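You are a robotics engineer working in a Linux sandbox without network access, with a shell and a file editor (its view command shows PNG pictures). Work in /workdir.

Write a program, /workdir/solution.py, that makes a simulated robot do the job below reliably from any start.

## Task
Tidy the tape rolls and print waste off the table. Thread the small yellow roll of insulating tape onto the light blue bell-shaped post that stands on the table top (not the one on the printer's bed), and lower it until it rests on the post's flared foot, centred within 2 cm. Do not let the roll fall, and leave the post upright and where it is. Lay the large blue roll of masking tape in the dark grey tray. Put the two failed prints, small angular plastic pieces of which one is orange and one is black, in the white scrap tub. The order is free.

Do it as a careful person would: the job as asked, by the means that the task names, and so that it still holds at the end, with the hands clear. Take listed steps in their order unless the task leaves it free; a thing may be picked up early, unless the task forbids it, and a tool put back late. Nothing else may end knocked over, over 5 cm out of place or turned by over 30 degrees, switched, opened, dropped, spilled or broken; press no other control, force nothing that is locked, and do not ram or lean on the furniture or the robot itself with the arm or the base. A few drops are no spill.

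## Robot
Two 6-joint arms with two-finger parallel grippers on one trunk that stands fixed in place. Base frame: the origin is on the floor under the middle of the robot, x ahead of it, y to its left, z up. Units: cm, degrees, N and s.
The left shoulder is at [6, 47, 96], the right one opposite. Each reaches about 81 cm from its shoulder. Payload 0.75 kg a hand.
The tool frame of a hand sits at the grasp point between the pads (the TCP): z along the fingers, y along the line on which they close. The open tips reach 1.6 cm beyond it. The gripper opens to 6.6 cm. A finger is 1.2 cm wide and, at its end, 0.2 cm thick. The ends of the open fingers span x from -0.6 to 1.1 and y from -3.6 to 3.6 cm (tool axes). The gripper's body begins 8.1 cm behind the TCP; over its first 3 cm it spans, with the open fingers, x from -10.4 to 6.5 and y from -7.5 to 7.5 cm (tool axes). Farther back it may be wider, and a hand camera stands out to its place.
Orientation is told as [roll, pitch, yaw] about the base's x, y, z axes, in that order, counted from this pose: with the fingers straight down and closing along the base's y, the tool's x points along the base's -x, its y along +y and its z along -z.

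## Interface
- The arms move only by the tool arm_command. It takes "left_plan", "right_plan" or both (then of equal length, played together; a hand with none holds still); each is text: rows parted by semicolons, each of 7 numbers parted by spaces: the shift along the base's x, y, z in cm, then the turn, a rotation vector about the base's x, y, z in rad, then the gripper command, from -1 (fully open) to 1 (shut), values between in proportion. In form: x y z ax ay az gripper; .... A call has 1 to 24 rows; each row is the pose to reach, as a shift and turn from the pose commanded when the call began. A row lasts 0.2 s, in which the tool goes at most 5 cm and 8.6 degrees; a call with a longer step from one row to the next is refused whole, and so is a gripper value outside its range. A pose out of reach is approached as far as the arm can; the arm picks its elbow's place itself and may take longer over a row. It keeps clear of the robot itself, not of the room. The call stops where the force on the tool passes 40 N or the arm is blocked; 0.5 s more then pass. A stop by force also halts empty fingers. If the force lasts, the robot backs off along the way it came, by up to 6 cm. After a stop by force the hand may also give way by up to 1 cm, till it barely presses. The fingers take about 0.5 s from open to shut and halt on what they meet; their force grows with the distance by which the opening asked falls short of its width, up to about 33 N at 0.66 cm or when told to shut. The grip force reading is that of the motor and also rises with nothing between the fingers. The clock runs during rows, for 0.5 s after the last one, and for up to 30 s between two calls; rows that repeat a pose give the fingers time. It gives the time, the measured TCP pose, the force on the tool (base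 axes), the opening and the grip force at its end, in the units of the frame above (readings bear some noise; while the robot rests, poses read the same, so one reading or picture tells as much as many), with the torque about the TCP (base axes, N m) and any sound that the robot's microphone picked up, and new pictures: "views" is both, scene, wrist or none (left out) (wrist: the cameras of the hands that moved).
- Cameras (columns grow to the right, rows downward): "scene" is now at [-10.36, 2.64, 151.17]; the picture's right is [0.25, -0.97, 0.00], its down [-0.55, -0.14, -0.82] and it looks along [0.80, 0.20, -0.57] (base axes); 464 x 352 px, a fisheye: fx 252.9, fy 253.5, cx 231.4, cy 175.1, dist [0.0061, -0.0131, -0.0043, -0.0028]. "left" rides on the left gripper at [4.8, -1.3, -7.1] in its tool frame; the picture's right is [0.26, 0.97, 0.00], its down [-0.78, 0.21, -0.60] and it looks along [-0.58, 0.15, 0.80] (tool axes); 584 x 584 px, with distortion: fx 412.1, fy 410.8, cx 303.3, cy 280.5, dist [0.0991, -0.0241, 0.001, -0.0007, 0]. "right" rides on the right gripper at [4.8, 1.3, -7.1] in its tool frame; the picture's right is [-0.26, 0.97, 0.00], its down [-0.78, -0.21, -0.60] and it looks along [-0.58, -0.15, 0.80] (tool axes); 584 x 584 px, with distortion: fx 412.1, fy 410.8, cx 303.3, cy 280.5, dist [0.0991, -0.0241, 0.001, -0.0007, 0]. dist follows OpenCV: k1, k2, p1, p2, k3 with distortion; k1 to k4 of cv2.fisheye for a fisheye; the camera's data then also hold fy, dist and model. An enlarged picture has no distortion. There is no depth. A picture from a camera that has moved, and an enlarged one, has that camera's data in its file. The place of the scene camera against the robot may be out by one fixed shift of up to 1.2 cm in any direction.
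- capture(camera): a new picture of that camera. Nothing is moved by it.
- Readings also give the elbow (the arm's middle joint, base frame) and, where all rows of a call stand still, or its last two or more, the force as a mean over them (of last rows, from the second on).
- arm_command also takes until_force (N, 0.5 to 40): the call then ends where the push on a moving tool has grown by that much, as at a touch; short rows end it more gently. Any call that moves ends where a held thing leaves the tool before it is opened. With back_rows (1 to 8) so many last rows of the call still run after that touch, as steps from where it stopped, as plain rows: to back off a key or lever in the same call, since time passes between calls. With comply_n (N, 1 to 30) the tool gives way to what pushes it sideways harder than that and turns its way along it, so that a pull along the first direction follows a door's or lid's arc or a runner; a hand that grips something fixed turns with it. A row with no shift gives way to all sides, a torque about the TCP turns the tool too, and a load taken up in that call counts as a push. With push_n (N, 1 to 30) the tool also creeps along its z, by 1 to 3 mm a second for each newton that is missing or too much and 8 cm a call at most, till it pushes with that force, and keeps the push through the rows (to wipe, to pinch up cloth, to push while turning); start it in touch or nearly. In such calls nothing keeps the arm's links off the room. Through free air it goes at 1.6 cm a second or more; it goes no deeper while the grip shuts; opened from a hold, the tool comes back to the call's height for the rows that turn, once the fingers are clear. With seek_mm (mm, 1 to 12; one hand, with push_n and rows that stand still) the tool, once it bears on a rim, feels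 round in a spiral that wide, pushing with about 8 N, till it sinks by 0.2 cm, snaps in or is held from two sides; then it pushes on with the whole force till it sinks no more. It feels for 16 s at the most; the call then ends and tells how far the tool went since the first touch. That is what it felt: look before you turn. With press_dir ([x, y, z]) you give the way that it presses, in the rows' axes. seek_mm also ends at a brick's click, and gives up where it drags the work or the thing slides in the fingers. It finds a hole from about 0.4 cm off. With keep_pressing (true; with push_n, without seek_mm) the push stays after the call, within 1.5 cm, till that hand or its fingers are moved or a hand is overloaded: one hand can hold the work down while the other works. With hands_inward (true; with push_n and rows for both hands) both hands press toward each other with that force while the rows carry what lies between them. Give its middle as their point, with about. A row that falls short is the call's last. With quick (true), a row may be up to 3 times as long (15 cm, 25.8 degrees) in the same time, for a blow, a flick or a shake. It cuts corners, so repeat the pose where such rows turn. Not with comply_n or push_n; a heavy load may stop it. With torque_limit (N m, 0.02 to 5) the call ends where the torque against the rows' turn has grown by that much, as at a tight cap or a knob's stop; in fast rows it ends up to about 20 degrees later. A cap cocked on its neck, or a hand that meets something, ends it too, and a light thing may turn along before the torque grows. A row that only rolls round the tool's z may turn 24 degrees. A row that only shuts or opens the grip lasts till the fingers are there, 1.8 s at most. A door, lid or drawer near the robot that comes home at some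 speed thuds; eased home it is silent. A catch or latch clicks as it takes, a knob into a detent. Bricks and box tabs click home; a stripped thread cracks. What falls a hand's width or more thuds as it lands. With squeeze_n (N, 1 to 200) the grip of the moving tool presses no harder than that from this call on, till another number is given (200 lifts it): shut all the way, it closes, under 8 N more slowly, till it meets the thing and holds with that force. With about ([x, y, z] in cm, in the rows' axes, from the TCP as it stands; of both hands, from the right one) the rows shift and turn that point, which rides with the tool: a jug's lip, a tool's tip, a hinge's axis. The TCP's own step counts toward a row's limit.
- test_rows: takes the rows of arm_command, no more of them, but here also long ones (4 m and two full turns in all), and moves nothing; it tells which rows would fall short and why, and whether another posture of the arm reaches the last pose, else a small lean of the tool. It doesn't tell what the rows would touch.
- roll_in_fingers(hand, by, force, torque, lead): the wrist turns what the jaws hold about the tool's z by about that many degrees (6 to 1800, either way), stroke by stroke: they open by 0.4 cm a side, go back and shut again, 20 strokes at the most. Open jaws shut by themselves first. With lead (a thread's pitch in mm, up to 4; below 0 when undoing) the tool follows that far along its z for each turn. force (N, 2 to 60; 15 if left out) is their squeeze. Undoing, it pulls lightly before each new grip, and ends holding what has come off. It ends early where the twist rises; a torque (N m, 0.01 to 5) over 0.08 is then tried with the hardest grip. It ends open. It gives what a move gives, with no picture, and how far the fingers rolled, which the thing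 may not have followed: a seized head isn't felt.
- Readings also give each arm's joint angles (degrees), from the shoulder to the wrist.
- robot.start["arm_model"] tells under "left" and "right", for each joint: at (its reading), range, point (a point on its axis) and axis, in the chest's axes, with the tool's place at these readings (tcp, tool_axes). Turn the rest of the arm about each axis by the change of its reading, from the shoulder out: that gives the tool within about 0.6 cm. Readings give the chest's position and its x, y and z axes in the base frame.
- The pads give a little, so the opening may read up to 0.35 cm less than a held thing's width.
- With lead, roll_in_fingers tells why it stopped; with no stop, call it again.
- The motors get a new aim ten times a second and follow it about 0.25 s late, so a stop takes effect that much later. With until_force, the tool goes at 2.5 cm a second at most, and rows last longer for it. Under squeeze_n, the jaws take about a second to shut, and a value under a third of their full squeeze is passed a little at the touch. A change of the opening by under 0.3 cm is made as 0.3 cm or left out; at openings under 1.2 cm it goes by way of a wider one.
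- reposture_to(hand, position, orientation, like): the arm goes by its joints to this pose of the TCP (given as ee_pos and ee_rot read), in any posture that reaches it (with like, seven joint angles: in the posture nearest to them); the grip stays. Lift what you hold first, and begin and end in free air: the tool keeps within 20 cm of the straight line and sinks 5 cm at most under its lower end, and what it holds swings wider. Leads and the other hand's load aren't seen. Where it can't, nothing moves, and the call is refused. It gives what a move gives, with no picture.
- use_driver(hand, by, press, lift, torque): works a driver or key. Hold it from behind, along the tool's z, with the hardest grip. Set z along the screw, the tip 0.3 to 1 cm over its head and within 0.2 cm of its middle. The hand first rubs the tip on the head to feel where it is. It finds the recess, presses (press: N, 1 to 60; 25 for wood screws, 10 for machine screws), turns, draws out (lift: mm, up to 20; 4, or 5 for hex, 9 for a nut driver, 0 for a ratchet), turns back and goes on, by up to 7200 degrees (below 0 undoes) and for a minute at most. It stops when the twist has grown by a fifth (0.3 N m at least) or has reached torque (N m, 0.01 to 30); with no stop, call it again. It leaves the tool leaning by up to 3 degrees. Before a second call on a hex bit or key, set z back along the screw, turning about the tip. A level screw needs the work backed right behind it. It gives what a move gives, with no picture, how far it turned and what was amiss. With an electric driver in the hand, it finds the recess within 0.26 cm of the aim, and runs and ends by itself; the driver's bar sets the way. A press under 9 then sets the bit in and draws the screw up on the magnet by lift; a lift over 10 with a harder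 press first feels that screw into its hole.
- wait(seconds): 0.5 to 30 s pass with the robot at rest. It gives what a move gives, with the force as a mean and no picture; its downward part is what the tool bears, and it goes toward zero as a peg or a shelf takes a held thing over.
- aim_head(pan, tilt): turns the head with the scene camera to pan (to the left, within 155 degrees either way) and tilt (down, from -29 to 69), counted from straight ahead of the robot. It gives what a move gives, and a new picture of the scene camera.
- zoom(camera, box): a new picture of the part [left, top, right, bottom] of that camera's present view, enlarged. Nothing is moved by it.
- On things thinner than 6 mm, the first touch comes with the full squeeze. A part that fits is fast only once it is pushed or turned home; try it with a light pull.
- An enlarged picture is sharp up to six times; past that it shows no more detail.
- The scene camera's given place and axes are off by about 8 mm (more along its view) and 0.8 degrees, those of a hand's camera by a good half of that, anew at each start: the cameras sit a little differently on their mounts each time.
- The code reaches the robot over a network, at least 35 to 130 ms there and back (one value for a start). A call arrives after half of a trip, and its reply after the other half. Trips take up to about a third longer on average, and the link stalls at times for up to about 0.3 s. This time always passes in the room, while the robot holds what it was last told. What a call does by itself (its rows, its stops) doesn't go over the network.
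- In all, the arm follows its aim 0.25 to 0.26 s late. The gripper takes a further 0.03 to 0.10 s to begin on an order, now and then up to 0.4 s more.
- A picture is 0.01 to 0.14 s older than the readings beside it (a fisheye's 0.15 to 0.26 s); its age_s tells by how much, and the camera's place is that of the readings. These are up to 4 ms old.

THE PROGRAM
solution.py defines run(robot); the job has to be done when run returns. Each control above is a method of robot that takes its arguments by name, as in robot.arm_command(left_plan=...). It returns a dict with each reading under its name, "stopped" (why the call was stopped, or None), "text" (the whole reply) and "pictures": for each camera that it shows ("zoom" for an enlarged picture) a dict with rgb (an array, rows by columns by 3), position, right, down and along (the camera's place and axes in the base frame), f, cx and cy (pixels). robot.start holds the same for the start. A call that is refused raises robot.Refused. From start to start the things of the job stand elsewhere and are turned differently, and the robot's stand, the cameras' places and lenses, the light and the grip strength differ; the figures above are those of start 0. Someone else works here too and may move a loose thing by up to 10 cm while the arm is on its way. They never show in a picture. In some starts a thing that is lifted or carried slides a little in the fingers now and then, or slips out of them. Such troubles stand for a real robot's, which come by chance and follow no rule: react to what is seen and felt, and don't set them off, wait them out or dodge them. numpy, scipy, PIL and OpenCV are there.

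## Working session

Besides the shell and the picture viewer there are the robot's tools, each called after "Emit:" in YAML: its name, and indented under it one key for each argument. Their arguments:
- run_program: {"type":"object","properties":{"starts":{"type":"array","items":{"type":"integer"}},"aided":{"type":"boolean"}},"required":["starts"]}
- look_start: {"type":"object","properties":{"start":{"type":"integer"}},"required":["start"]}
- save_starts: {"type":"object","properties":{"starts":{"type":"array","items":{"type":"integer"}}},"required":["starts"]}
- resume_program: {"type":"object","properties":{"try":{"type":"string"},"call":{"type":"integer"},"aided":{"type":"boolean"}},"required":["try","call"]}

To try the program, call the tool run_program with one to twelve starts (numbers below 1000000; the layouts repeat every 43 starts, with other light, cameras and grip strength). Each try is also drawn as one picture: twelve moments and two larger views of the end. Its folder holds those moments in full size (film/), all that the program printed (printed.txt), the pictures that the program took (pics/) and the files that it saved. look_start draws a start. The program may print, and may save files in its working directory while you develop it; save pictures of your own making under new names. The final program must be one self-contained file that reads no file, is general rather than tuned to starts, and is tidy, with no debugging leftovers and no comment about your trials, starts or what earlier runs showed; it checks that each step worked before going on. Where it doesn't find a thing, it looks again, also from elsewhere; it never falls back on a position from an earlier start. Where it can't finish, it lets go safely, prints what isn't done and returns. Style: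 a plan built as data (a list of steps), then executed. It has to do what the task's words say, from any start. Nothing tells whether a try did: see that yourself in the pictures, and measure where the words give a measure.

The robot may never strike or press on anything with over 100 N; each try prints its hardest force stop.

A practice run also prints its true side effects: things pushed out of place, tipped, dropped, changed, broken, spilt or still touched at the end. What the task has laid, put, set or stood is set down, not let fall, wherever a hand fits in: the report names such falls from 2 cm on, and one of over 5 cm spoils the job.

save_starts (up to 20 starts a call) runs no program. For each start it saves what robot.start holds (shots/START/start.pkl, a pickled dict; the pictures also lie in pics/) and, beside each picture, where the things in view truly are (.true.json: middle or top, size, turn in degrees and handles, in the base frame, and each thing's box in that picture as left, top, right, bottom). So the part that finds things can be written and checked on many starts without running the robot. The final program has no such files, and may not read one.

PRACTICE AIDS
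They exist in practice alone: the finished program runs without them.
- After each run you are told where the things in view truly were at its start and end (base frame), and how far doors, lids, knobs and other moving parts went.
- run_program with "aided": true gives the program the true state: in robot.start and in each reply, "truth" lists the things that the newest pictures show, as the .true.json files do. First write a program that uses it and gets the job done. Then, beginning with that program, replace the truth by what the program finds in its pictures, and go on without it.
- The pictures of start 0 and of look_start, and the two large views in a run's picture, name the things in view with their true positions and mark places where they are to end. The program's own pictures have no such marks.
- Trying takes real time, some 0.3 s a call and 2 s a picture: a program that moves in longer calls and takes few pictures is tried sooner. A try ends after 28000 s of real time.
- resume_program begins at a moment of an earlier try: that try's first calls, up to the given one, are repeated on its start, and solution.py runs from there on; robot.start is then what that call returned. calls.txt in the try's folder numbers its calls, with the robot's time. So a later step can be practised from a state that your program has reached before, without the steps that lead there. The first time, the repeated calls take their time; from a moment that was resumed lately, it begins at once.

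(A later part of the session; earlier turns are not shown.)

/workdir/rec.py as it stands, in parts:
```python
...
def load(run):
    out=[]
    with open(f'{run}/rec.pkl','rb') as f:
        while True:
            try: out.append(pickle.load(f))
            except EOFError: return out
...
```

```bash
cd /workdir && cat src/70_room.py src/80_planner.py
```

```text
# --------------------------------------------------------------------------------------------- clearance

class Room:
    """Measures how near points come to the table, the things of the job and the clutter."""

    def __init__(self, world):
        self.world = world
        self.origin, self.field, self.bare = np.zeros(3), np.full((1, 1, 1), np.inf), np.zeros((1, 1))

    def map_clutter(self, view, camera):
        """Takes whatever is neither table top nor known for low clutter, but for the printer and the spray bottle.

        The printer is mostly dark from its foot up. The bottle has a label low down and an amber collar high up.
        """
        world = self.world
        hue, saturation, value = cv2.split(view.hsv)
        edges = np.hypot(*np.gradient(value)) > 0.035
        busy, dark = (cv2.morphologyEx(np.uint8(mask), cv2.MORPH_CLOSE, np.ones((9, 9)))
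                      for mask in ((saturation > 0.2) | (value < 0.55) | edges, value < 0.35))
        amber = np.uint8((np.abs(hue - 36) < 6) & (saturation > 0.7) & (value > 0.6))
        unknown = cv2.erode(np.uint8(np.isinf(world.cover(view, camera, None))), np.ones((15, 15)))
        cells = grid((10, 90), (-70, 75), 1.0)
        self.origin, heights = np.r_[cells[0, 0], world.table_height()], np.arange(40)
        points = np.stack(np.broadcast_arrays(cells[..., :1], cells[..., 1:], self.origin[2] + heights), -1)
        pixels = view.project(transform(inverse(world.estimator.pose(world.chain(camera))), points))
        bare = ndimage.binary_opening(view.sample((1 - busy) * view.filled, pixels[:, :, 0]), np.ones((5, 5)))
        self.bare, on_table = ndimage.distance_transform_edt(bare), np.maximum.accumulate(bare, 0)[..., None]
        busy, dark, amber = (view.sample(mask * unknown, pixels) * on_table > 0 for mask in (busy, dark, amber))
        low = np.minimum.accumulate(busy, 2) & (heights <= 3)
        printer = ndimage.binary_opening(busy[..., :10].all(2) & (dark[..., :10].mean(2) > 0.35), np.ones((3, 3)))
        bottle = ndimage.binary_dilation(busy[..., :4].all(2) & amber[..., 17:19].any(2), iterations=4)
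        solid = low | (printer[..., None] & (heights <= 35)) | (bottle[..., None] & (heights <= 23))
        self.field = ndimage.distance_transform_edt(~solid) - ndimage.distance_transform_edt(solid)

    def bare_around(self, x, y):
        """How far round these places the table top was seen to be empty."""
        return ndimage.map_coordinates(self.bare, [x - self.origin[0], y - self.origin[1]], order=1)

    def distances(self, points, ignore, far):
        """For each obstacle, its least distance from each set of points. Beyond `far` it is not worked out."""
        cells = np.moveaxis((points - self.origin + 0.5).astype(int), -1, 0)
        found = {'table': points[..., 2].min(-1) - self.world.table_height(),
                 'clutter': self.field.take(np.ravel_multi_index(cells, self.field.shape, 'clip')).min(-1) - 0.5}
        squares = np.einsum('...i,...i', points, points)
        for name, body in self.world.things.items():
            if name not in ignore and body.carrier == 'table':
                shape, pose = KINDS[name].shape, self.world.pose(name)
                centre = transform(pose, shape.middle[None])[0]
                near = squares - points @ (2 * centre) < (shape.size / 2 + far) ** 2 - centre @ centre
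                if near.any():
                    distance = np.full(near.shape, np.inf)
                    distance[near] = shape.distance(transform(inverse(pose), points[near]))
                    found[name] = distance.min(-1)
        return found

    def crowding(self, points, radius=0.0, close=(), ignore=(), wanted=2.5):
        """A cost for too little room round sets of balls. Obstacles in `close` only have to stay untouched."""
        cost = 0
        for name, distance in self.distances(points, ignore, wanted + radius).items():
            if name not in ignore:
                room, least = np.add(radius, (0.5, 0.05) if name in close else (wanted, 0.5))
                cost = cost + 2 * ramp(distance, room, least) ** 2 + 30 * np.maximum(least - distance, 0)
        return cost



# -------------------------------------------------------------------------------------- grips and seats
# A grip gives the tool's way to a thing, a seat the tool's way to put it down; both depend on a few numbers
# within `bounds`, which the planner chooses. Headings count from the line between the shoulder and the place.

Grasp = namedtuple('Grasp', 'way width opening cost')
Placing = namedtuple('Placing', 'way cost')


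def withdrawn(tool, back, up):
    """The tool moved up, and back along the level direction in which it leans."""
    heading = np.radians(heading_of(tool[..., :3, 1]) - 90)
    return shift(-back * np.cos(heading), -back * np.sin(heading), up) @ tool


def gripping(point, heading, tilt, depth=1.0):
    """The tool pose that has this point between its pads, `depth` cm beyond the TCP."""
    return shift(*np.moveaxis(point, -1, 0)) @ pointing(heading, tilt) @ shift(-0.25, 0, -depth)


class AcrossRoll:
    """Round the outside, which leaves the hole free. The fingers slide up to the roll from behind."""
    bounds = [(-80, 80), (15, 48)]

    @staticmethod
    def grasp(pose, bearing, heading, tilt):
        tool = gripping(place_of(pose) + (0, 0, 1.15), bearing + heading, tilt)
        way = [withdrawn(tool, 2.5, 4), withdrawn(tool, 2.2, 0.1), tool]
        return Grasp(way, 6.2, OPEN, ((tilt - 28) / 20) ** 2)


class ByWall:
    """One finger inside the roll and one outside."""
    bounds = [(-130, 130), (0, 48), (-1, 1)]

    @staticmethod
    def grasp(pose, bearing, heading, tilt, flank):
        tool = gripping(place_of(pose) + (0, 0, 1.6), bearing + heading, tilt, 0.7)
        tool = tool @ shift(y=np.copysign(4.6, flank))
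        return Grasp([withdrawn(tool, 0, 4), tool], 1.9, 3.6, (tilt / 35) ** 2)


class OnPrint:
    """On the faces of the upright wall, across the base plate or on its faces: whichever are nearest upright."""
    bounds = [(0, 3.99), (-10, 45), (-1.5, 1.5)]
    points = np.array([(-1.35, 0.3, 2.1), (0, 0, 0.25), (0.9, 0, 0.25)])
    plays, widths = np.array([(0, 0, 0), (1, 0, 0), (0.4, 0, 0)]), np.array([1.0, 3.0, 0.5])

    @classmethod
    def grasp(cls, pose, bearing, choice, tilt, along):
        axis = np.sort(np.argsort(np.abs(pose[2, :3]))[:2])[choice.astype(int) % 2]
        line, point = pose[:3, axis].T, transform(pose, cls.points[axis] + along[:, None] * cls.plays[axis])
        point[:, 2] = np.maximum(point[:, 2], transform(pose, PRINT.corners)[:, 2].min() + 0.9)
        tool = gripping(point, heading_of(line) + 90 + 180 * (choice // 2), tilt)
        cost = (tilt / 45) ** 2 + 30 * line[:, 2] ** 2
        return Grasp([withdrawn(tool, 0.5, 4), tool], cls.widths[axis], cls.widths[axis] + 1.8, cost)


def standing(in_hand, place, heading):
    """The tool pose that stands a held thing upright at `place`."""
    tool = inverse(in_hand)
    return shift(*np.moveaxis(place, -1, 0)) @ turn('z', heading + 90 - heading_of(tool[..., :3, 1])) @ tool


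class OverPost:
    goal, bears_on, tolerance = 'post', 'post', (0.27, 0.27, 0.7)
    bounds = [(-80, 80)]

    @staticmethod
    def placing(goal, bearing, in_hand, heading):
        tool = standing(in_hand, place_of(goal), bearing + heading)
        return Placing([shift(z=height) @ tool for height in (17.0, 14.5, 12.5, 8.5, RING_HEIGHT - 0.1)], 0)

    @staticmethod
    def holds(world, name):
        x, y, z = place_of(inverse(world.pose('post')) @ world.pose(name))
        return np.hypot(x, y) < 1 and abs(z - RING_HEIGHT) < 1.2


class InTray:
    goal, bears_on, tolerance = 'tray', 'tray', (0.35, 0.35, 0.6)
    bounds = [(-130, 130), (-3.3, 3.3)]

    @staticmethod
    def placing(goal, bearing, in_hand, heading, along):
        tool = standing(in_hand, place_of(goal @ shift(along, 0, 0.3)), bearing + heading)
        return Placing([shift(z=height) @ tool for height in (6.0, 3.2, 1.4, 0.0)], (along / 4) ** 2)

    @staticmethod
    def holds(world, name):
        corners = transform(inverse(world.pose('tray')) @ world.pose(name), KINDS[name].shape.corners)
        return world.holds('tray', name) and corners[:, 2].max() < TRAY.high[2] + 1.2


class InTub:
    """The print's centre of mass as low as the hand fits, but its corners above `floor`, for what lies there."""
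    goal, bears_on, tolerance = 'tub', None, (0.6, 0.6, 2.0)
    bounds = [(-2.5, 2.5), (-2.5, 2.5), (1, 7), (-70, 70), (0, 60), (-60, 60), (0, 0.8)]

    def __init__(self, floor):
        self.floor = floor

    def placing(self, goal, bearing, in_hand, x, y, z, heading, tilt, roll, lean):
        centre = transform(in_hand, np.array([[-0.6, 0.1, 0.65]]))[..., 0, :]
        tool = (shift(*place_of(goal)) @ shift(x, y, z) @ pointing(bearing + heading, tilt) @ turn('z', roll)
                @ shift(*np.moveaxis(-centre, -1, 0)))
        lowest = transform(tool @ in_hand, PRINT.corners)[..., 2].min(-1) - place_of(goal)[2]
        rise = 9 - np.minimum(lowest, 7)
        way = [withdrawn(tool, lean * rise * part, rise * part) for part in (1, 0.65, 0.3, 0)]
        return Placing(way, 0.4 * (z - 1) ** 2 + 10 * np.maximum(self.floor - lowest, 0))

    @staticmethod
    def holds(world, name):
        return name in world.binned


class OnTable:
    """On a bare spot, about `reach` from `place`."""
    goal, bears_on, tolerance = None, 'table', (1.0, 1.0, 0.8)
    bounds = [(28, 56), (-40, 40), (-130, 130)]

    def __init__(self, room, place, reach):
        self.room, self.place, self.reach = room, place, reach

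    def placing(self, goal, bearing, in_hand, x, y, heading):
        spot = place_of(goal @ shift(x, y))
        tool = standing(in_hand, spot, bearing + heading)
        cost = 10 * ramp(self.room.bare_around(x, y), 9, 0) + ((length(spot - self.place) - self.reach) / 8) ** 2
        return Placing([shift(z=4) @ tool, tool], cost)


# ---------------------------------------------------------------------------------------------- planning

Choice = namedtuple('Choice', 'cost numbers')
Transfer = namedtuple('Transfer', 'cost side seat numbers outcome')


def minimise(cost, bounds):
    """The best numbers within the bounds, each as an array of one, and their cost."""
    result = differential_evolution(lambda numbers: cost(*numbers), bounds, popsize=10, maxiter=8 * len(bounds),
                                    tol=0, seed=1, polish=False, vectorized=True, updating='deferred')
    return Choice(result.fun, result.x[:, None])


class Planner:
    """Chooses grasps, seats, views and routes for one arm."""

    def __init__(self, world, room, side):
        self.world, self.room, self.side = world, room, side
        self.arm = world.arms[side]
        self.palm, self.fingers = palm_shape(side).skin(2.0, 2.0), finger_shape(0.01).skin(6.0, 0.45)
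        self.skins = {name: kind.shape.skin(1.0, 1.0) for name, kind in KINDS.items()}

    def bearing(self, pose):
        return heading_of(place_of(pose) - self.arm.shoulder)

    def effort(self, tools, opening, **manner):
        """The cost of reaching these tool poses, and of the room that the hand and the arm have there."""
        joints = self.world.joints_for(self.side, tools)
        margin = np.minimum(joints - JOINT_LOW, JOINT_HIGH - joints)
        strain = (2 * ramp(margin, np.array([5, 5, 10, 25, 6, 20]), 0) ** 2 + 5 * np.maximum(-margin, 0)).sum(-1)
        # With the elbow nearly straight, the joints' friction reads as a force that stops the arm.
        strain += 5 * ramp(joints[..., 2], 42, 18) ** 2 + (joints[..., 3] / 100) ** 2 + (joints[..., 5] / 150) ** 2
        fingers = self.fingers + np.reshape(opening, (-1, 1, 1)) / 2 * np.sign(self.fingers) * (0, 1, 0)
        hand = np.concatenate([transform(tools, self.palm), transform(tools, fingers)], -2)
        _, wrist, _ = self.world.frames(self.side, joints)
        limbs = np.concatenate([transform(tools, np.outer([-13, -16, -20], (0, 0, 1))),
                                transform(wrist, np.outer(np.arange(-30, 0, 3), (0, 0, 1)))], -2)
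        return strain + self.room.crowding(hand, **manner) + self.room.crowding(limbs, 3.5, **manner)

    def grasp(self, name, grip, numbers):
        pose = self.world.pose(name)
        return grip.grasp(pose, self.bearing(pose), *numbers)

    def placing(self, seat, in_hand, numbers):
        if seat.goal is None:
            goal = shift(z=self.world.table_height())
            return seat.placing(goal, self.bearing(shift(40)), in_hand, *numbers)
        goal = self.world.pose(seat.goal)
        return seat.placing(goal, self.bearing(goal), in_hand, *numbers)

    def placing_cost(self, name, seat, in_hand, opening, numbers):
        placing = self.placing(seat, in_hand, numbers)
        way, close = np.array(placing.way), (seat.goal, 'table')
        load = self.room.crowding(transform(way @ in_hand, self.skins[name]), close=close, ignore=(name, seat.bears_on))
        return placing.cost + (self.effort(way, opening, close=close, ignore=(name,)) + load).max(0)

    def choose_placing(self, name, seat, in_hand, opening):
        return minimise(lambda *numbers: self.placing_cost(name, seat, in_hand, opening, numbers), seat.bounds)

    def choose_grasp(self, name, grip, seat):
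        """The grasp that serves best for both picking the thing up and putting it down, and where it then lies."""
        count = len(grip.bounds)

        def held(numbers):
            grasp = self.grasp(name, grip, numbers[:count])
            return grasp, inverse(grasp.way[-1]) @ self.world.pose(name)

        def cost(*numbers):
            grasp, in_hand = held(numbers)
            return (grasp.cost + self.effort(np.array(grasp.way), grasp.opening, close=(name, 'table')).max(0)
                    + self.placing_cost(name, seat, in_hand, np.minimum(grasp.width + RELEASE, OPEN), numbers[count:]))

        choice = minimise(cost, grip.bounds + seat.bounds)
        _, in_hand = held(choice.numbers)
        outcome = self.placing(seat, in_hand, choice.numbers[count:]).way[-1] @ in_hand
        return Transfer(choice.cost, self.side, seat, choice.numbers[:count], outcome[0])

    def choose_view(self, target, aside=0.0, ignore=()):
        """A tool pose from which the hand's camera sees `target` past the finger tips."""
        def tool(heading, tilt, distance):
            return (shift(*target) @ pointing(self.bearing(shift(*target)) + heading, tilt)
                    @ shift(0.36 * distance - 4.8, 0, 7.1 - distance))

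        def cost(heading, tilt, distance):
            tools = tool(heading, tilt, distance)
            sight = target + np.linspace(0.2, 1, 9)[:, None] * (transform(tools, np.array([[4.8, 0, -7.1]])) - target)
            return (self.effort(tools, OPEN, wanted=9) * 3 + self.room.crowding(sight, ignore=ignore + ('table',))
                    + ((heading - aside) / 30) ** 2 + (tilt / 45) ** 2 + ((distance - 21) / 8) ** 2)

        return tool(*minimise(cost, [(-70, 70), (0, 55), (18, 40)]).numbers)[0]

    def route(self, goal, load=None):
        """Joint angles that lead to `goal`, with the arm raised on the way as far as the room demands."""
        def legs(first, last, counts):
            corners = self.arm.joints, self.arm.joints - first * np.eye(6)[1], goal - last * np.eye(6)[1], goal
            counts = counts or [np.max(np.abs(b - a) / JOINT_PACE) for a, b in zip(corners, corners[1:])]
            return np.concatenate([np.linspace(a, b, int(np.ceil(count)) + 1)[1:]
                                   for a, b, count in zip(corners, corners[1:], counts)])

        raises = grid((0, 41), (0, 41), 5).reshape(-1, 2)
        tools = self.world.frames(self.side, np.array([legs(*pair, (3, 14, 3)) for pair in raises]))[2]
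        costs = self.effort(tools, self.arm.width, wanted=4.5)
        if load:
            in_hand = inverse(self.world.tool(self.side)) @ self.world.pose(load)
            costs += self.room.crowding(transform(tools @ in_hand, self.skins[load]), wanted=4.5)
        return legs(*raises[np.argmin(costs[:, 3:-3].max(1) + costs.mean(1) + 0.015 * raises.sum(1))], None)
```

```bash
cd /workdir && cat src/90_hand.py src/95_job.py
```

```text
def best_transfer(planners, name, grip, seat):
    return min((planner.choose_grasp(name, grip, seat) for planner in planners), key=lambda transfer: transfer.cost)


def next_transfer(planners, name, grip, seat, reluctance):
    """Straight to the seat, or first to a spot on the table if that costs less by `reluctance`."""
    best = best_transfer(planners, name, grip, seat)
    world, limit = planners[0].world, best.cost - reluctance
    body = world.things[name]
    for planner in planners if limit > 1 else ():
        reach = min(length(world.middle(seat.goal) - planner.arm.shoulder), 60)
        first = best_transfer(planners, name, grip, OnTable(planner.room, planner.arm.shoulder, reach))
        world.put(name, 'table', first.outcome, SLIDE)
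        cost = first.cost + planner.choose_grasp(name, grip, seat).cost
        world.things[name] = body
        if cost < limit:
            best, limit = first, cost
    return best


# ------------------------------------------------------------------------------------------------ skills

FEASIBLE = 25.0
SURVEY_BOXES = [48, 112, 178, 242], [159, 108, 304, 253], [286, 112, 416, 242]


class Head:
    """Looks through enlarged parts of the scene camera's picture."""

    def __init__(self, robot, world):
        self.robot, self.world, self.whites = robot, world, []
        self.scene = robot.aim_head(pan=0, tilt=45)['pictures']['scene']

    def view(self, boxes):
        pictures = [self.robot.zoom(camera='scene', box=box)['pictures']['zoom'] for box in boxes]
        return View.of(pictures, self.whites), self.world.camera('head', pictures[0])

    def look_at(self, name, half=55):
        scene = self.scene
        ray = transform(inverse(camera_pose(scene)), self.world.middle(name)[None])[0]
        pixel = ray[:2] / length(ray[:2]) * scene['f'] * np.arctan2(length(ray[:2]), ray[2]) + (scene['cx'], scene['cy'])
        pixel = np.clip(pixel, half, np.array(scene['rgb'].shape[1::-1]) - half - 1).astype(int)
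        return self.world.update(*self.view([np.r_[pixel - half, pixel + half].tolist()]))[name]


class Hand:
    """Looks, picks and puts down with one arm."""

    def __init__(self, robot, world, room, head, side):
        self.robot, self.world, self.head, self.side = robot, world, head, side
        self.arm, self.planner = world.arms[side], Planner(world, room, side)
        self.load, self.load_width = None, 0.0
        self.way_back, self.whites = [], []

    def tool(self):
        return self.world.tool(self.side)

    def in_hand(self):
        return inverse(self.tool()) @ self.world.pose(self.load)

    def view(self):
        picture = self.robot.capture(camera=self.side)['pictures'][self.side]
        return View.of([picture], self.whites), self.world.camera(self.side, picture)

    def has_lost_load(self):
        return self.load and self.arm.width < 0.5 * self.load_width

    def move(self, path):
        self.arm.follow(path)
        if self.has_lost_load():
            raise Trouble(f'the {self.load} has left the fingers')

    def travel(self, tool):
        self.move(self.planner.route(self.world.joints_for(self.side, tool), self.load))

    def slide(self, tool):
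        self.move(self.world.joints_for(self.side, between(self.tool(), tool, 0.7, 3)))

    def is_parked(self):
        return np.abs(self.arm.joints - self.arm.home).max() < 5

    def park(self):
        if not self.is_parked():
            self.move(self.planner.route(self.arm.home, self.load))

    def inspect(self, name):
        """Looks at a thing from nearby, from other sides too if need be; tells whether it is there."""
        for aside in (0, 40, -40):
            self.travel(self.planner.choose_view(self.world.middle(name), aside, (name,)))
            view, camera = self.view()
            seen = self.world.update(view, camera)[name]
            if seen and name in self.world.fallen and KINDS[name].shape is PRINT:
                seen = self.world.search(view, camera, name, [self.world.middle(name)[:2]])
            if seen:
                return True
        self.world.missing.add(name)
        return False

    def scout(self, name):
        """Sweeps the table from above with the hand's camera; tells whether the thing was found."""
        for heading in np.array([0, -30, -60]) * SIDES[self.side]:
            self.travel(shift(*self.arm.shoulder) @ turn('z', heading) @ shift(32, 0, 24) @ pointing(0, 0))
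            view, camera = self.view()
            self.world.update(view, camera)
            if self.world.search(view, camera, name, EVERYWHERE):
                return True
        return False

    def watch(self, name, way, with_head=False):
        """Looks, makes sure that the way is much the same afterwards, and tells whether `name` was seen."""
        before = way()[-1]
        seen = self.world.update(*self.view())
        there = seen.get(name)
        if name and (with_head or there is False):
            from_head = self.head.look_at(name)
            there = there if from_head is None else there or from_head
        if self.load and seen[self.load] is False:
            raise Trouble(f'the {self.load} has turned in the fingers')
        change = gap(way()[-1], before)
        if there is False or length(change[:3]) > 2 or length(change[3:]) > 12:
            raise Trouble(f'the way to the {name or "table"} has changed')
        return there

    def approach(self, name, way, tolerance):
        """Goes along a way that is worked out anew after each picture; a stage that ends amiss is done again."""
        for stage in range(1, len(way())):
            self.way_back, trim = way()[:stage], np.zeros(3)
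            for leniency in (1.0, 1.1, 1.25, 1.5):
                self.slide(shift(*trim) @ way()[stage])
                trim += np.clip(0.5 * (place_of(way()[stage]) - place_of(self.tool())), -0.2, 0.2)
                self.watch(name, way)
                if length((place_of(way()[stage]) - place_of(self.tool())) / tolerance) < leniency:
                    break
                self.slide(way()[stage - 1])
            else:
                raise Trouble(f'the {self.side} hand does not get to the {name or "table"}')

    def withdraw(self):
        while self.way_back:
            self.slide(self.way_back[-1])
            self.way_back.pop()

    def pick(self, name, grip, seat):
        for sight in filter(None, (seat.goal, name)):
            if not self.inspect(sight):
                raise Trouble(f'the {sight} is not where it was')
        choice = self.planner.choose_grasp(name, grip, seat)
        if choice.cost > FEASIBLE:
            raise Trouble(f'the {self.side} hand has no room for the {name}')

        def way():
            return [tool[0] for tool in self.planner.grasp(name, grip, choice.numbers).way]

        grasp = self.planner.grasp(name, grip, choice.numbers)
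        width, opening = np.max(grasp.width), np.max(grasp.opening)
        self.travel(way()[0])
        if not self.watch(name, way):
            raise Trouble(f'the {name} is out of sight')
        self.arm.grip(opening)
        self.approach(name, way, 0.35)
        self.arm.grip(0)
        if not max(width - 0.6, 0.4 * width) < self.arm.width < width + 0.9:
            self.arm.grip(opening)
            raise Trouble(f'the fingers missed the {name}')
        self.world.put(name, self.side, self.world.pose(name), SLIDE)
        self.load, self.load_width = name, self.arm.width
        self.way_back = [shift(z=4) @ self.tool()]
        self.withdraw()
        self.world.update(*self.view())

    def put_down(self, seat):
        name, opening = self.load, min(self.arm.width + RELEASE, OPEN)
        choice = self.planner.choose_placing(name, seat, self.in_hand(), opening)
        if choice.cost > FEASIBLE:
            raise Trouble(f'the {self.side} hand has no room to put the {name} down')

        def way():
            return [tool[0] for tool in self.planner.placing(seat, self.in_hand(), choice.numbers).way]

        self.travel(way()[0])
        self.watch(seat.goal, way, with_head=True)
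        self.approach(seat.goal, way, seat.tolerance)
        self.world.put(name, 'table', self.world.pose(name), SLIDE)
        self.load = None
        self.arm.grip(opening)
        self.withdraw()
        self.arm.grip(OPEN)

    def recover(self):
        """Backs out of wherever the hand is, and notes a lost load."""
        for _ in range(3):
            if self.has_lost_load():
                self.world.drop(self.load)
                self.load = None
            with suppress(Trouble):
                self.withdraw()
                if not self.load:
                    self.arm.grip(OPEN)
                return
        self.way_back = []


# ----------------------------------------------------------------------------------------------- the job

Step = namedtuple('Step', 'thing grip seat')
PLAN = [
    Step('orange print', OnPrint, InTub(floor=1.0)),
    Step('black print', OnPrint, InTub(floor=2.5)),
    Step('masking tape', ByWall, InTray),
    Step('insulating tape', AcrossRoll, OverPost),
]
ATTEMPTS = 6


class Job:
    def __init__(self, robot):
        self.world = World({side: Arm(robot, side) for side in SIDES})
        for arm in self.world.arms.values():
            arm.reset(arm.home)
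        self.room, self.head = Room(self.world), Head(robot, self.world)
        self.hands = [Hand(robot, self.world, self.room, self.head, side) for side in SIDES]
        self.relayed = set()

    def holder(self):
        return next((hand for hand in self.hands if hand.load), None)

    def nearest_hand(self, name):
        return min(self.hands, key=lambda hand: length(hand.arm.shoulder - self.world.middle(name)))

    def park(self):
        for hand in self.hands:
            if not hand.load:
                hand.park()

    def survey(self):
        """Goes over the whole table with the head, the free hands out of the way."""
        self.park()
        world, (view, camera) = self.world, self.head.view(SURVEY_BOXES)
        for name, seen in world.update(view, camera).items():
            if seen is False and world.things[name].carrier == 'table':
                world.missing.add(name)
            if name in world.missing:
                world.search(view, camera, name, EVERYWHERE)
        if not self.holder():
            self.room.map_clutter(view, camera)

    def find(self, name):
        """Looks with the hands for a thing that the head does not find: where it was, then all over."""
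        if name in self.world.things:
            hand = self.nearest_hand(name)
            if hand.inspect(name) or self.is_binned(hand, name):
                return self.world.missing.discard(name)
        for hand in self.hands:
            self.park()
            if hand.scout(name):
                return
        raise Trouble(f'the {name} is nowhere to be seen')

    def is_binned(self, hand, name, from_here=False):
        """Looks into the tub for a print, which is off the table for good if it shows there."""
        if KINDS[name].shape is not PRINT or 'tub' not in self.world.things:
            return False
        if not from_here:
            hand.inspect('tub')
        if self.world.shows_in_tub(*hand.view(), name):
            del self.world.things[name]
            self.world.missing.discard(name)
            self.world.binned.add(name)
        return name in self.world.binned

    def is_done(self, step):
        names = {step.thing, step.seat.goal}
        return not self.holder() and not names & self.world.missing and step.seat.holds(self.world, step.thing)

    def advance(self, step):
        """Takes a step as far as it goes in one run, from the state that the last survey showed."""
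        hand = self.holder()
        if hand is None:
            for name in self.world.missing & {step.thing, step.seat.goal, 'post'}:
                self.find(name)
                self.park()
            if self.is_done(step):
                return
            reluctance = FEASIBLE if step.thing in self.relayed else 3
            transfer = next_transfer([hand.planner for hand in self.hands], *step, reluctance)
            hand = next(hand for hand in self.hands if hand.side == transfer.side)
            hand.pick(step.thing, step.grip, transfer.seat)
            if transfer.seat is not step.seat:
                self.relayed.add(step.thing)
                return hand.put_down(transfer.seat)
        hand.put_down(step.seat)
        if not (self.is_binned(hand, step.thing, from_here=True) or hand.inspect(step.thing)):
            self.world.drop(step.thing)

    def unload(self):
        """Sets whatever is held down on the table."""
        for _ in range(3):
            hand = self.holder()
            if hand:
                self.safely(hand.put_down, OnTable(self.room, place_of(hand.tool()), 0))

    def safely(self, action, *arguments):
        """Runs an action and tells whether it went through; if not, the hands back out."""
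        try:
            action(*arguments)
            return True
        except Trouble as trouble:
            print(trouble)
            for hand in self.hands:
                hand.recover()
            return False

    def carry_out(self, step):
        failures = 0
        for _ in range(ATTEMPTS):
            if self.is_done(step):
                break
            failures = 0 if self.safely(self.advance, step) or not self.holder() else failures + 1
            if failures > 1:
                self.unload()
            self.safely(self.survey)
        self.unload()


def run(robot):
    job = Job(robot)
    job.safely(job.survey)
    for step in PLAN * 2:
        job.carry_out(step)
    job.safely(job.park)
    for step in PLAN:
        if not job.is_done(step):
            print(f'not done: the {step.thing} to the {step.seat.goal}')
```

```bash
cd /workdir; cat dev_solution.py spy.py rec.py replay.py b6.py off.py lg.sh lk.py ed.py; ls runs | tail -40
```

```text
import sys; sys.path.insert(0,'/workdir')
import spy
from rec import Rec
def run(robot):
    spy.go(Rec(robot))
"""dev only: logs what the program does to log.txt, and draws each look"""
import sol,numpy as np,cv2,time,sys,os
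from sol import *
TN={'post':'light blue printed post','masking tape':'masking tape','insulating tape':'insulating tape','orange print':'failed print','black print':'failed print','tub':'scrap tub','tray':'finished parts tray'}
class S: f=None; rb=None; truth=[]; n=0; last=[]; out='.'; t0=time.time(); draw=True
def f2(a,d=2): return '['+' '.join(f'{x:.{d}f}' for x in np.ravel(a))+']'
def log(*a): print(f'{S.rb.n:3d}',*a,file=S.f,flush=True)
def err(W,name):
    T=W.pose(name); c=transform(T,np.array([[0,0.2,1.25] if 'print' in name else KINDS[name].shape.middle]))[0]
    ts=[t for t in S.rb.truth if t['name']==TN[name]]
    if not ts: return None
    t=min(ts,key=lambda t:length(np.array(t['centre'])-c))
    return c-t['centre']
def wrap(cls,name,after=None,before=None):
    f=getattr(cls,name)
    def g(self,*a,**k):
        if before: before(self,*a,**k)
        r=f(self,*a,**k)
        if after: after(self,r,*a,**k)
        return r
    setattr(cls,name,g)
_fit=sol.fit_outline
def fit_spy(view,clear,pattern,pose,expected,cov):
    f=_fit(view,clear,pattern,pose,expected,cov); S.last.append((clear,pattern,pose,expected,f)); return f
sol.fit_outline=fit_spy
def draw(im,view,shape,pose,col,clear):
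    P,n=outline(view,shape,pose,160); uv=view.project(P)
    for u,o in zip(uv,view.sample(clear,uv)):
        if abs(u).max()<5000: cv2.circle(im,tuple(np.int32(u*4).tolist()),4,col if o else (128,128,0),-1,shift=2)
def canvas(view):
    if not hasattr(view,'im'): view.im=np.clip(view.colours*180,0,255).astype(np.uint8); view.notes=[]
    return view.im
def save(view):
    if S.draw: os.makedirs(f'{S.out}/looks',exist_ok=True); cv2.imwrite(f'{S.out}/looks/{S.rb.n:03d}.jpg',canvas(view)[...,::-1])
def after_confirm(W,ok,view,cam,name):
    im=canvas(view)
    if S.last:
        c,p,st,ex,f=S.last[-1]; draw(im,view,p.shape,f.pose if f else st,(0,255,0) if ok else (255,0,0),c)
        view.notes.append(f"{name[:4]}{'+' if ok else ' NO'}"+(f"{f.support:.2f}/{f.surprise:.0f}" if f else ''))
def after_search(W,ok,view,cam,name,spots):
    im=canvas(view); sup=max([l[4].support for l in S.last if l[4]] or [0])
    if ok: draw(im,view,KINDS[name].pattern.shape,W.estimator.expect(W.chain(cam),W.chain(W.things[name]))[0],(0,255,255),np.ones_like(view.filled))
    log('   search',name,ok,f'{sup:.2f}',f2(place_of(W.pose(name)),1)+f' yaw {heading_of(W.pose(name)[:3,0]):.0f}' if ok else ''); save(view)
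def after_update(W,seen,view,cam):
    canvas(view); save(view); o=''
    held=[n for n,b in W.things.items() if b.carrier!='table']
    if held:
        n=held[0]; g={'masking tape':'tray','insulating tape':'post'}.get(n,'tub'); ih=inverse(W.tool(W.things[n].carrier))@W.pose(n)
        o=f' inhand {f2(place_of(ih))} up {f2(ih[:3,2])}'
        if g in W.things:
            e1,e2=err(W,n),err(W,g)
            if e1 is not None and e2 is not None: o+=' relerr '+f2(e1-e2)
    log('  look',cam.carrier[0],' '.join(view.notes)+o)
clear=lambda *a,**k:S.last.clear()
wrap(World,'confirm',after_confirm,clear); wrap(World,'search',after_search,clear); wrap(World,'update',after_update)
def moved(tag):
    def after(h,r,tool): e=gap(h.tool(),tool); log(' ',tag,h.side[0],f2(place_of(tool),1),'err',f2(e[:3]),f'{length(e[3:]):.1f}deg q',f2(h.arm.joints,0),f'w {h.arm.width:.2f}')
    return after
wrap(Hand,'travel',moved('travel')); wrap(Hand,'slide',moved('slide'))
wrap(Arm,'grip',lambda a,r,o,**k:log('  grip',f'{o:.1f} -> {a.width:.2f}'))
wrap(Planner,'choose_grasp',lambda p,r,name,*a:log('grasp',p.side,name,f'{r.cost:.1f}',f2(r.numbers,1)))
wrap(Planner,'choose_placing',lambda p,r,name,*a:log('placing',p.side,name,f'{r.cost:.1f}',f2(r.numbers,1)))
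for n in ('inspect','recover','scout'): wrap(Hand,n,before=lambda h,*a,n=n:log(n,h.side,*a))
_ti=Trouble.__init__
def ti(self,*a): _ti(self,*a); log('TROUBLE',*a)
Trouble.__init__=ti
def go(rb,out='.',fn=None):
    S.rb=rb; S.out=out; S.f=open(f'{out}/log.txt','w'); t0=time.time()
    try: (fn or sol.run)(rb)
    finally: log(f'end real {time.time()-t0:.0f}s cpu {time.process_time():.0f}s')
wrap(World,'shows_in_tub',lambda W,r,view,cam,name:(canvas(view),save(view),log('  in tub',name,r)))
for n in ('advance',): wrap(Job,n,before=lambda j,step,n=n:log(n,step.thing))
wrap(Job,'find',before=lambda j,name:log('find',name))
"""dev only: recording proxy and replay"""
import pickle, cv2, numpy as np, copy
def pack(r):
    if not isinstance(r,dict): return r
    r=dict(r)
    if r.get('pictures'):
        r['pictures']={k:dict(p,rgb=cv2.imencode('.png',p['rgb'],[cv2.IMWRITE_PNG_COMPRESSION,1])[1].tobytes()) for k,p in r['pictures'].items()}
    return r
def unpack(r):
    if not isinstance(r,dict): return r
    r=dict(r)
    if r.get('pictures'):
        r['pictures']={k:dict(p,rgb=cv2.imdecode(np.frombuffer(p['rgb'],np.uint8),1)) for k,p in r['pictures'].items()}
    return r
class Rec:
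    def __init__(s,robot):
        s._r=robot; s.start=robot.start; s.Refused=robot.Refused; s.f=open('rec.pkl','wb'); s.n=0; s.truth=[]; s._put('start',{},robot.start)
    def _put(s,name,kw,r): pickle.dump((name,kw,pack(r)),s.f); s.f.flush()
    def __getattr__(s,name):
        def call(**kw):
            try: r=getattr(s._r,name)(**kw)
            except s._r.Refused as e: s._put(name,kw,'REFUSED '+str(e)); raise
            s.n+=1; s._put(name,kw,r); s.truth=r.get('truth') or s.truth; return r
        return call
def load(run):
    out=[]
    with open(f'{run}/rec.pkl','rb') as f:
        while True:
            try: out.append(pickle.load(f))
            except EOFError: return out
class End(BaseException): pass
class Replay:
    class Refused(Exception): pass
    def __init__(s,run): s.L=load(run); s.start=unpack(s.L[0][2]); s.n=0; s.truth=[]
    def __getattr__(s,name):
        def call(**kw):
            s.n+=1
            if s.n>=len(s.L) or s.L[s.n][0]!=name: raise End(f'call {s.n}: {name}')
            r=s.L[s.n][2]
            if isinstance(r,str): raise s.Refused(r)
            s.truth=r.get('truth') or s.truth
            return unpack(r)
        return call
"""replay a recorded run with the current code (diverges if the calls differ)"""
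import sys,os,spy,rec
d=sys.argv[1]; os.makedirs('/tmp/rp',exist_ok=True)
try: spy.go(rec.Replay(d),'/tmp/rp')
except rec.End as e: print('END',e)
from off import *
import sys
COM=np.array([[-0.62,0.07,0.65]])
def bends(p,name,grip,t):
    g=p.grasp(name,grip,t.numbers); ih=inverse(g.way[-1])@p.world.pose(name)
    return f"{t.side[0]}{t.cost:5.1f} {p.world.joints_for(p.side,np.array(g.way))[...,2].min():3.0f} {p.world.joints_for(p.side,t.outcome@inverse(ih))[0,2]:3.0f}"+(f" fall{transform(t.outcome,COM)[0,2]-91.05:.1f} c{int(t.numbers[0,0])%2}" if t.seat.goal=='tub' else '')
for s in map(int,sys.argv[1:]):
    W,room,P=build(s); o=[]; t0=time.time()
    for name,grip,seat in PLAN:
        t=next_transfer(list(P.values()),name,grip,seat,3); x=bends(P[t.side],name,grip,t)
        if t.seat is not seat:
            body=W.things[name]; W.put(name,'table',t.outcome,[0]*6); u=best_transfer(P.values(),name,grip,seat); x=f'[{x} @{t.outcome[0,3]:.0f},{t.outcome[1,3]:.0f} {bends(P[u.side],name,grip,u)}]'; W.things[name]=body
        o.append(x)
        if seat.goal=='tub': del W.things[name]
    print(f'{s:2d}',' | '.join(o),f'{time.time()-t0:.0f}s',flush=True)
from sol import *
import pickle,time
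np.set_printoptions(precision=1,suppress=True,linewidth=200)
LAY=pickle.load(open('/workdir/layouts.pkl','rb'))
TN={'light blue printed post':'post','masking tape':'masking tape','insulating tape':'insulating tape','scrap tub':'tub','finished parts tray':'tray'}
class Fake:
    start={f'{s}_{k}':v for s,y in (('left',47),('right',-47)) for k,v in (('ee_pos',[23,y,118]),('ee_rot',[0,0,0]),('grip_width',6.6),('joint angles',[0]*7))}
def build(s):
    arms={k:Arm(Fake,k) for k in SIDES}; W=World(arms); pr=['orange print','black print']; d=None
    for t in LAY[s]:
        c=t['centre']
        if t['name'] in TN: W.put(TN[t['name']],'table',shift(c[0],c[1],90)@turn('z',t['yaw']),[0]*6)
        if t['name']=='failed print' and pr: W.put(pr.pop(0),'table',shift(c[0],c[1],90)@turn('z',t['yaw'])@shift(y=-0.2),[0]*6)
        if t['name']=='stop key': d=(c[0]-65.4,c[1]-25.7)
        if t['name']=='bed cleaner spray': d=(c[0]-57,c[1]+34)
    if d is None: d=(0,-25)
    room=Room(W); cells=grid((10,90),(-70,75),1.0); room.origin=np.r_[cells[0,0],90]; x=cells[...,0]-d[0]; y=cells[...,1]-d[1]
    H=np.full(x.shape,-1.)
    for x0,x1,y0,y1,h in ((64,99,22,70,30),(51,63,-40,-28,23),(52,64,-25,-14,3),(52,60,33,49,3),(67,86,2,19,2),(68,80,-7,-1,3)): H[(x>=x0)&(x<=x1)&(y>=y0)&(y<=y1)]=h
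    bare=(H<0)&(x>19)
    for n in W.things:
        p=transform(inverse(W.pose(n)),np.c_[cells.reshape(-1,2),np.full(x.size,90.2)])
        m=(loft_distance(KINDS[n].shape.lofts[0],p)<1).reshape(x.shape); bare&=~m; H[ndimage.binary_dilation(m)]=-1
    solid=np.arange(40)<=H[...,None]
    room.field=ndimage.distance_transform_edt(~solid)-ndimage.distance_transform_edt(solid); room.bare=ndimage.distance_transform_edt(bare)
    return W,room,{k:Planner(W,room,k) for k in SIDES}
def explain(p,tools,opening,ignore=(),load=None):
    for T in tools:
        T=T.reshape(1,4,4); j=p.world.joints_for(p.side,T)
        f=p.fingers+np.reshape(opening,(-1,1,1))/2*np.sign(p.fingers)*(0,1,0)
        sets={'palm':(transform(T,p.palm),0),'fing':(transform(T,f),0),'limb':(np.concatenate([transform(T,np.outer([-13,-16,-20],(0,0,1))),transform(p.world.frames(p.side,j)[1],np.outer(np.arange(-30,0,3),(0,0,1)))],-2),3.5)}
        if load: sets['load']=(transform(T@load[1],p.skins[load[0]]),0)
        print('   ',place_of(T)[0],j[0].round(),' '.join(f"{k}:{n[:4]}={d[0]-r:.2f}" for k,(pt,r) in sets.items() for n,d in p.room.distances(pt,ignore,7).items() if d[0]-r<2.5))
def full(p,name,grip,seat):
    import sol; got=[]; m=sol.minimise
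    sol.minimise=lambda c,b:(got.append(m(c,b)),got[-1])[1]
    c=p.choose_grasp(name,grip,seat); sol.minimise=m; n=got[0].numbers; k=len(grip.bounds); print(p.side,name,round(c.cost,1),n.ravel())
    g=p.grasp(name,grip,n[:k]); explain(p,g.way,g.opening); ih=inverse(g.way[-1])@p.world.pose(name)
    explain(p,p.placing(seat,ih,n[k:]).way,np.minimum(g.width+RELEASE,OPEN),(name,),(name,ih))
#!/bin/sh
# lg.sh run from to [regex to keep]
awk -v a=$2 -v b=$3 '$1>=a && $1<=b' runs/$1/log.txt | grep -E "${4:-.}" | grep -vE "recover|grip 6.6 -> " | sed 's/deg q / /; s/ up \[[^]]*\]//; s/  */ /g' | cut -c1-${5:-150}
import sys,glob,cv2,os,numpy as np
from mont import sheet
d=sys.argv[1]; cols=int(sys.argv[2]); sc=float(sys.argv[3]); ims=[]
for a in sys.argv[4:]:
    lo,hi=(list(map(int,a.split('-')))*2)[:2] if '-' not in a else map(int,a.split('-'))
    for n in range(lo,hi+1):
        im=cv2.imread(f"{d}/looks/{n:03d}.jpg") if os.path.exists(f"{d}/looks/{n:03d}.jpg") else None
        if im is None: continue
        im=cv2.resize(im[...,::-1],(584,584)) if im.shape[1]<700 else cv2.resize(im[...,::-1],(584,int(584*im.shape[0]/im.shape[1])))
        im=np.ascontiguousarray(np.pad(im,((0,584-im.shape[0]),(0,0),(0,0)))); cv2.putText(im,str(n),(20,45),0,1.1,(255,0,0),2); ims.append(im)
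sheet(ims,cols,'v/a.png',sc)
import glob
def rep(old,new,count=1):
    hits=[f for f in sorted(glob.glob('/workdir/src/*.py')) if old in open(f).read()]
    assert len(hits)==1,(hits,old)
    s=open(hits[0]).read(); assert count==0 or s.count(old)==count,(s.count(old),old)
    open(hits[0],'w').write(s.replace(old,new))
def span(a,b,new):
    hits=[f for f in sorted(glob.glob('/workdir/src/*.py')) if a in open(f).read()]
    assert len(hits)==1,(hits,a)
    s=open(hits[0]).read(); i=s.index(a); j=s.index(b,i+1) if b else len(s)
    open(hits[0],'w').write(s[:i]+new+s[j:])
002_start1
005_start1
006_start1
007_start1
008_start10
008_start11
008_start27
009_start11
009_start27
010_start2
011_start46
011_start48
011_start52
011_start57
011_start58
011_start59
011_start69
011_start77
011_start81
011_start83
012_start1
013_start1
014_start129
014_start172
014_start43
014_start86
015_start44
016_start218
016_start230
016_start231
016_start249
```

```bash
cd /workdir && cat dv.py mont.py; for r in 218 230 231 249; do echo == $r; grep -E "search" runs/016_start$r/log.txt | head -12 | cut -c1-100; done; python - <<'E'
import rec
L=rec.load('runs/016_start218')
print([(i,l[0]) for i,l in enumerate(L[:12])])
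print([ (t['name'],t['centre'],t.get('yaw')) for t in L[4][2]['truth']])
E
```

```text
import glob,numpy as np,cv2
from rec import *
from sol import *
from mont import sheet
np.set_printoptions(precision=2,suppress=True,linewidth=200)
def views(d):
    R=load(d); S=View.of([unpack(r)['pictures']['zoom'] for n,kw,r in R if n=='zoom'][:3])
    W=[View.of([unpack(r)['pictures'][kw['camera']]]) for n,kw,r in R if n=='capture']
    return S,W
def show(v): return np.clip(v.colours*180,0,255).astype(np.uint8)
def heat(a,lo=0,hi=1): return cv2.applyColorMap(np.clip((a-lo)/(hi-lo)*255,0,255).astype(np.uint8),cv2.COLORMAP_TURBO)[...,::-1].copy()
import sol,time
LAST=[]
_fit=sol.fit_outline
def fit_spy(view,clear,pattern,pose,expected,cov):
    f=_fit(view,clear,pattern,pose,expected,cov); LAST.append((clear,pattern,pose,expected,f)); return f
sol.fit_outline=fit_spy
def draw(im,view,shape,pose,col,clear=None):
    P,n=outline(view,shape,pose,160); uv=view.project(P)
    ok=np.ones(len(P)) if clear is None else view.sample(clear,uv)
    for u,o in zip(uv,ok):
        if abs(u).max()<5000: cv2.circle(im,tuple(np.int32(u*4).tolist()),4,col if o else (128,128,0),-1,shift=2)
TN={'post':'light blue printed post','masking tape':'masking tape','insulating tape':'insulating tape','orange print':'failed print','black print':'failed print','tub':'scrap tub','tray':'finished parts tray'}
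def err(W,name,truth):
    T=W.pose(name); c=transform(T,np.array([[0,0.2,1.25] if 'print' in name else KINDS[name].shape.middle]))[0]
    ts=[t for t in truth if t['name']==TN[name]]
    if not ts: return np.zeros(4)*np.nan
    t=min(ts,key=lambda t:length(np.array(t['centre'])-c)); sy=KINDS[name].symmetry
    return np.r_[c-t['centre'],((heading_of(T[:3,0])-t['yaw']+sy/2)%sy-sy/2) if sy else 0]
import sys,pickle,numpy as np,cv2
from PIL import Image
def sheet(ims,cols,out,scale=1):
    h,w=ims[0].shape[:2]
    rows=(len(ims)+cols-1)//cols
    S=np.zeros((rows*h,cols*w,3),np.uint8)
    for i,im in enumerate(ims): S[i//cols*h:(i//cols+1)*h,i%cols*w:(i%cols+1)*w]=im
    if scale!=1: S=cv2.resize(S,None,fx=scale,fy=scale,interpolation=cv2.INTER_AREA if scale<1 else cv2.INTER_CUBIC)
    Image.fromarray(S).save(out)
if __name__=='__main__':
    cam=sys.argv[1];ims=[]
    for s in map(int,sys.argv[3:]):
        im=pickle.load(open(f'shots/{s}/start.pkl','rb'))['pictures'][cam]['rgb'].copy()
        cv2.putText(im,str(s),(5,25),0,0.9,(255,0,0),2);ims.append(im)
    sheet(ims,4 if cam=='scene' else 3,sys.argv[2])
== 218
  6    search post True 1.00 [46.0 -19.7 90.2] yaw -0
  6    search masking tape True 1.00 [41.4 21.7 90.1] yaw -0
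  6    search insulating tape True 0.93 [42.3 1.7 90.1] yaw 0
  6    search orange print True 0.99 [38.9 -30.7 90.1] yaw -90
  6    search tub True 1.00 [58.0 -32.1 90.1] yaw 0
  6    search tray False 0.55 
  6    search black print True 0.98 [44.1 -41.1 90.1] yaw -124
 12    search orange print False 0.00 
 13    search orange print True 0.98 [31.3 -31.5 90.0] yaw -92
 17    search tray False 0.59 
 50    search tray False 0.56 
 83    search tray False 0.57 
== 230
  6    search post True 1.00 [41.2 8.6 90.3] yaw -0
  6    search masking tape True 1.00 [29.0 47.7 90.3] yaw -0
  6    search insulating tape True 0.90 [38.8 27.1 90.2] yaw -0
  6    search orange print True 0.99 [45.9 -0.2 90.2] yaw -117
  6    search tub True 1.00 [60.8 4.3 90.2] yaw 0
  6    search tray True 0.98 [52.9 27.2 90.2] yaw 72
  6    search black print True 0.99 [40.3 -7.4 90.2] yaw -160
 28    search tub False 0.81 
 32    search tub False 0.78 
 57    search orange print True 0.96 [59.8 3.1 90.5] yaw -95
 65    search orange print True 0.97 [59.7 3.4 90.5] yaw -96
 73    search orange print True 0.96 [59.7 3.5 90.4] yaw -96
== 231
  6    search post True 1.00 [36.7 -3.7 90.2] yaw 0
  6    search masking tape True 1.00 [44.4 43.6 90.1] yaw -0
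  6    search insulating tape True 0.91 [45.4 28.1 90.1] yaw -0
  6    search orange print False 0.57 
  6    search tub True 1.00 [59.3 -6.1 90.1] yaw -0
  6    search tray True 0.78 [55.0 9.0 90.1] yaw -4
  6    search black print True 0.98 [38.1 -12.2 90.1] yaw -87
  8    search orange print False 0.00 
 10    search orange print True 0.69 [72.2 -4.0 90.1] yaw -96
 91    search black print True 0.71 [67.7 7.2 89.9] yaw -88
 95    search black print True 0.65 [67.8 4.3 89.9] yaw 90
 97    search black print False 0.61 
== 249
  6    search post True 1.00 [50.3 1.6 90.2] yaw 0
  6    search masking tape True 1.00 [41.1 18.8 90.2] yaw -0
  6    search insulating tape True 0.99 [39.8 4.9 90.2] yaw -0
  6    search orange print True 0.98 [43.7 -8.9 90.2] yaw 179
  6    search tub True 1.00 [59.1 -14.9 90.2] yaw -0
  6    search tray True 0.77 [62.9 3.1 90.2] yaw 89
  6    search black print True 0.99 [41.4 -20.3 90.2] yaw 81
 12    search orange print False 1.00 
 13    search orange print True 0.98 [33.8 -3.8 90.0] yaw 172
 88    search tray True 0.77 [56.2 9.6 89.9] yaw 160
 95    search tray True 0.77 [62.0 2.3 89.8] yaw 88
[(0, 'start'), (1, 'reposture_to'), (2, 'reposture_to'), (3, 'aim_head'), (4, 'zoom'), (5, 'zoom'), (6, 'zoom'), (7, 'arm_command'), (8, 'capture'), (9, 'arm_command'), (10, 'capture'), (11, 'arm_command')]
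[('insulating tape', [41.6, 1.7, 90.9], 142.0), ('light blue printed post', [47.0, -19.9, 96.9], -90.0), ('masking tape', [41.2, 21.3, 91.2], 79.0), ('finished parts tray', [58.5, -14.5, 91.4], -88.0), ('failed print', [39.1, -30.7, 91.3], -91.0), ('scrap tub', [58.0, -32.0, 93.5], -90.0), ('failed print', [44.6, -41.2, 91.3], -124.0), ('bed cleaner spray trigger', [55.5, -61.7, 108.0], None), ('bed cleaner spray', [57.0, -59.0, 101.2], 60.0), ('sponge', [56.0, -44.0, 91.6], None), ('hex key', [55.0, 39.0, 90.2], -78.0), ('printed test cube', [58.5, 56.0, 91.0], 21.0), ('printed gear', [55.0, 65.0, 90.8], -90.0)]
```

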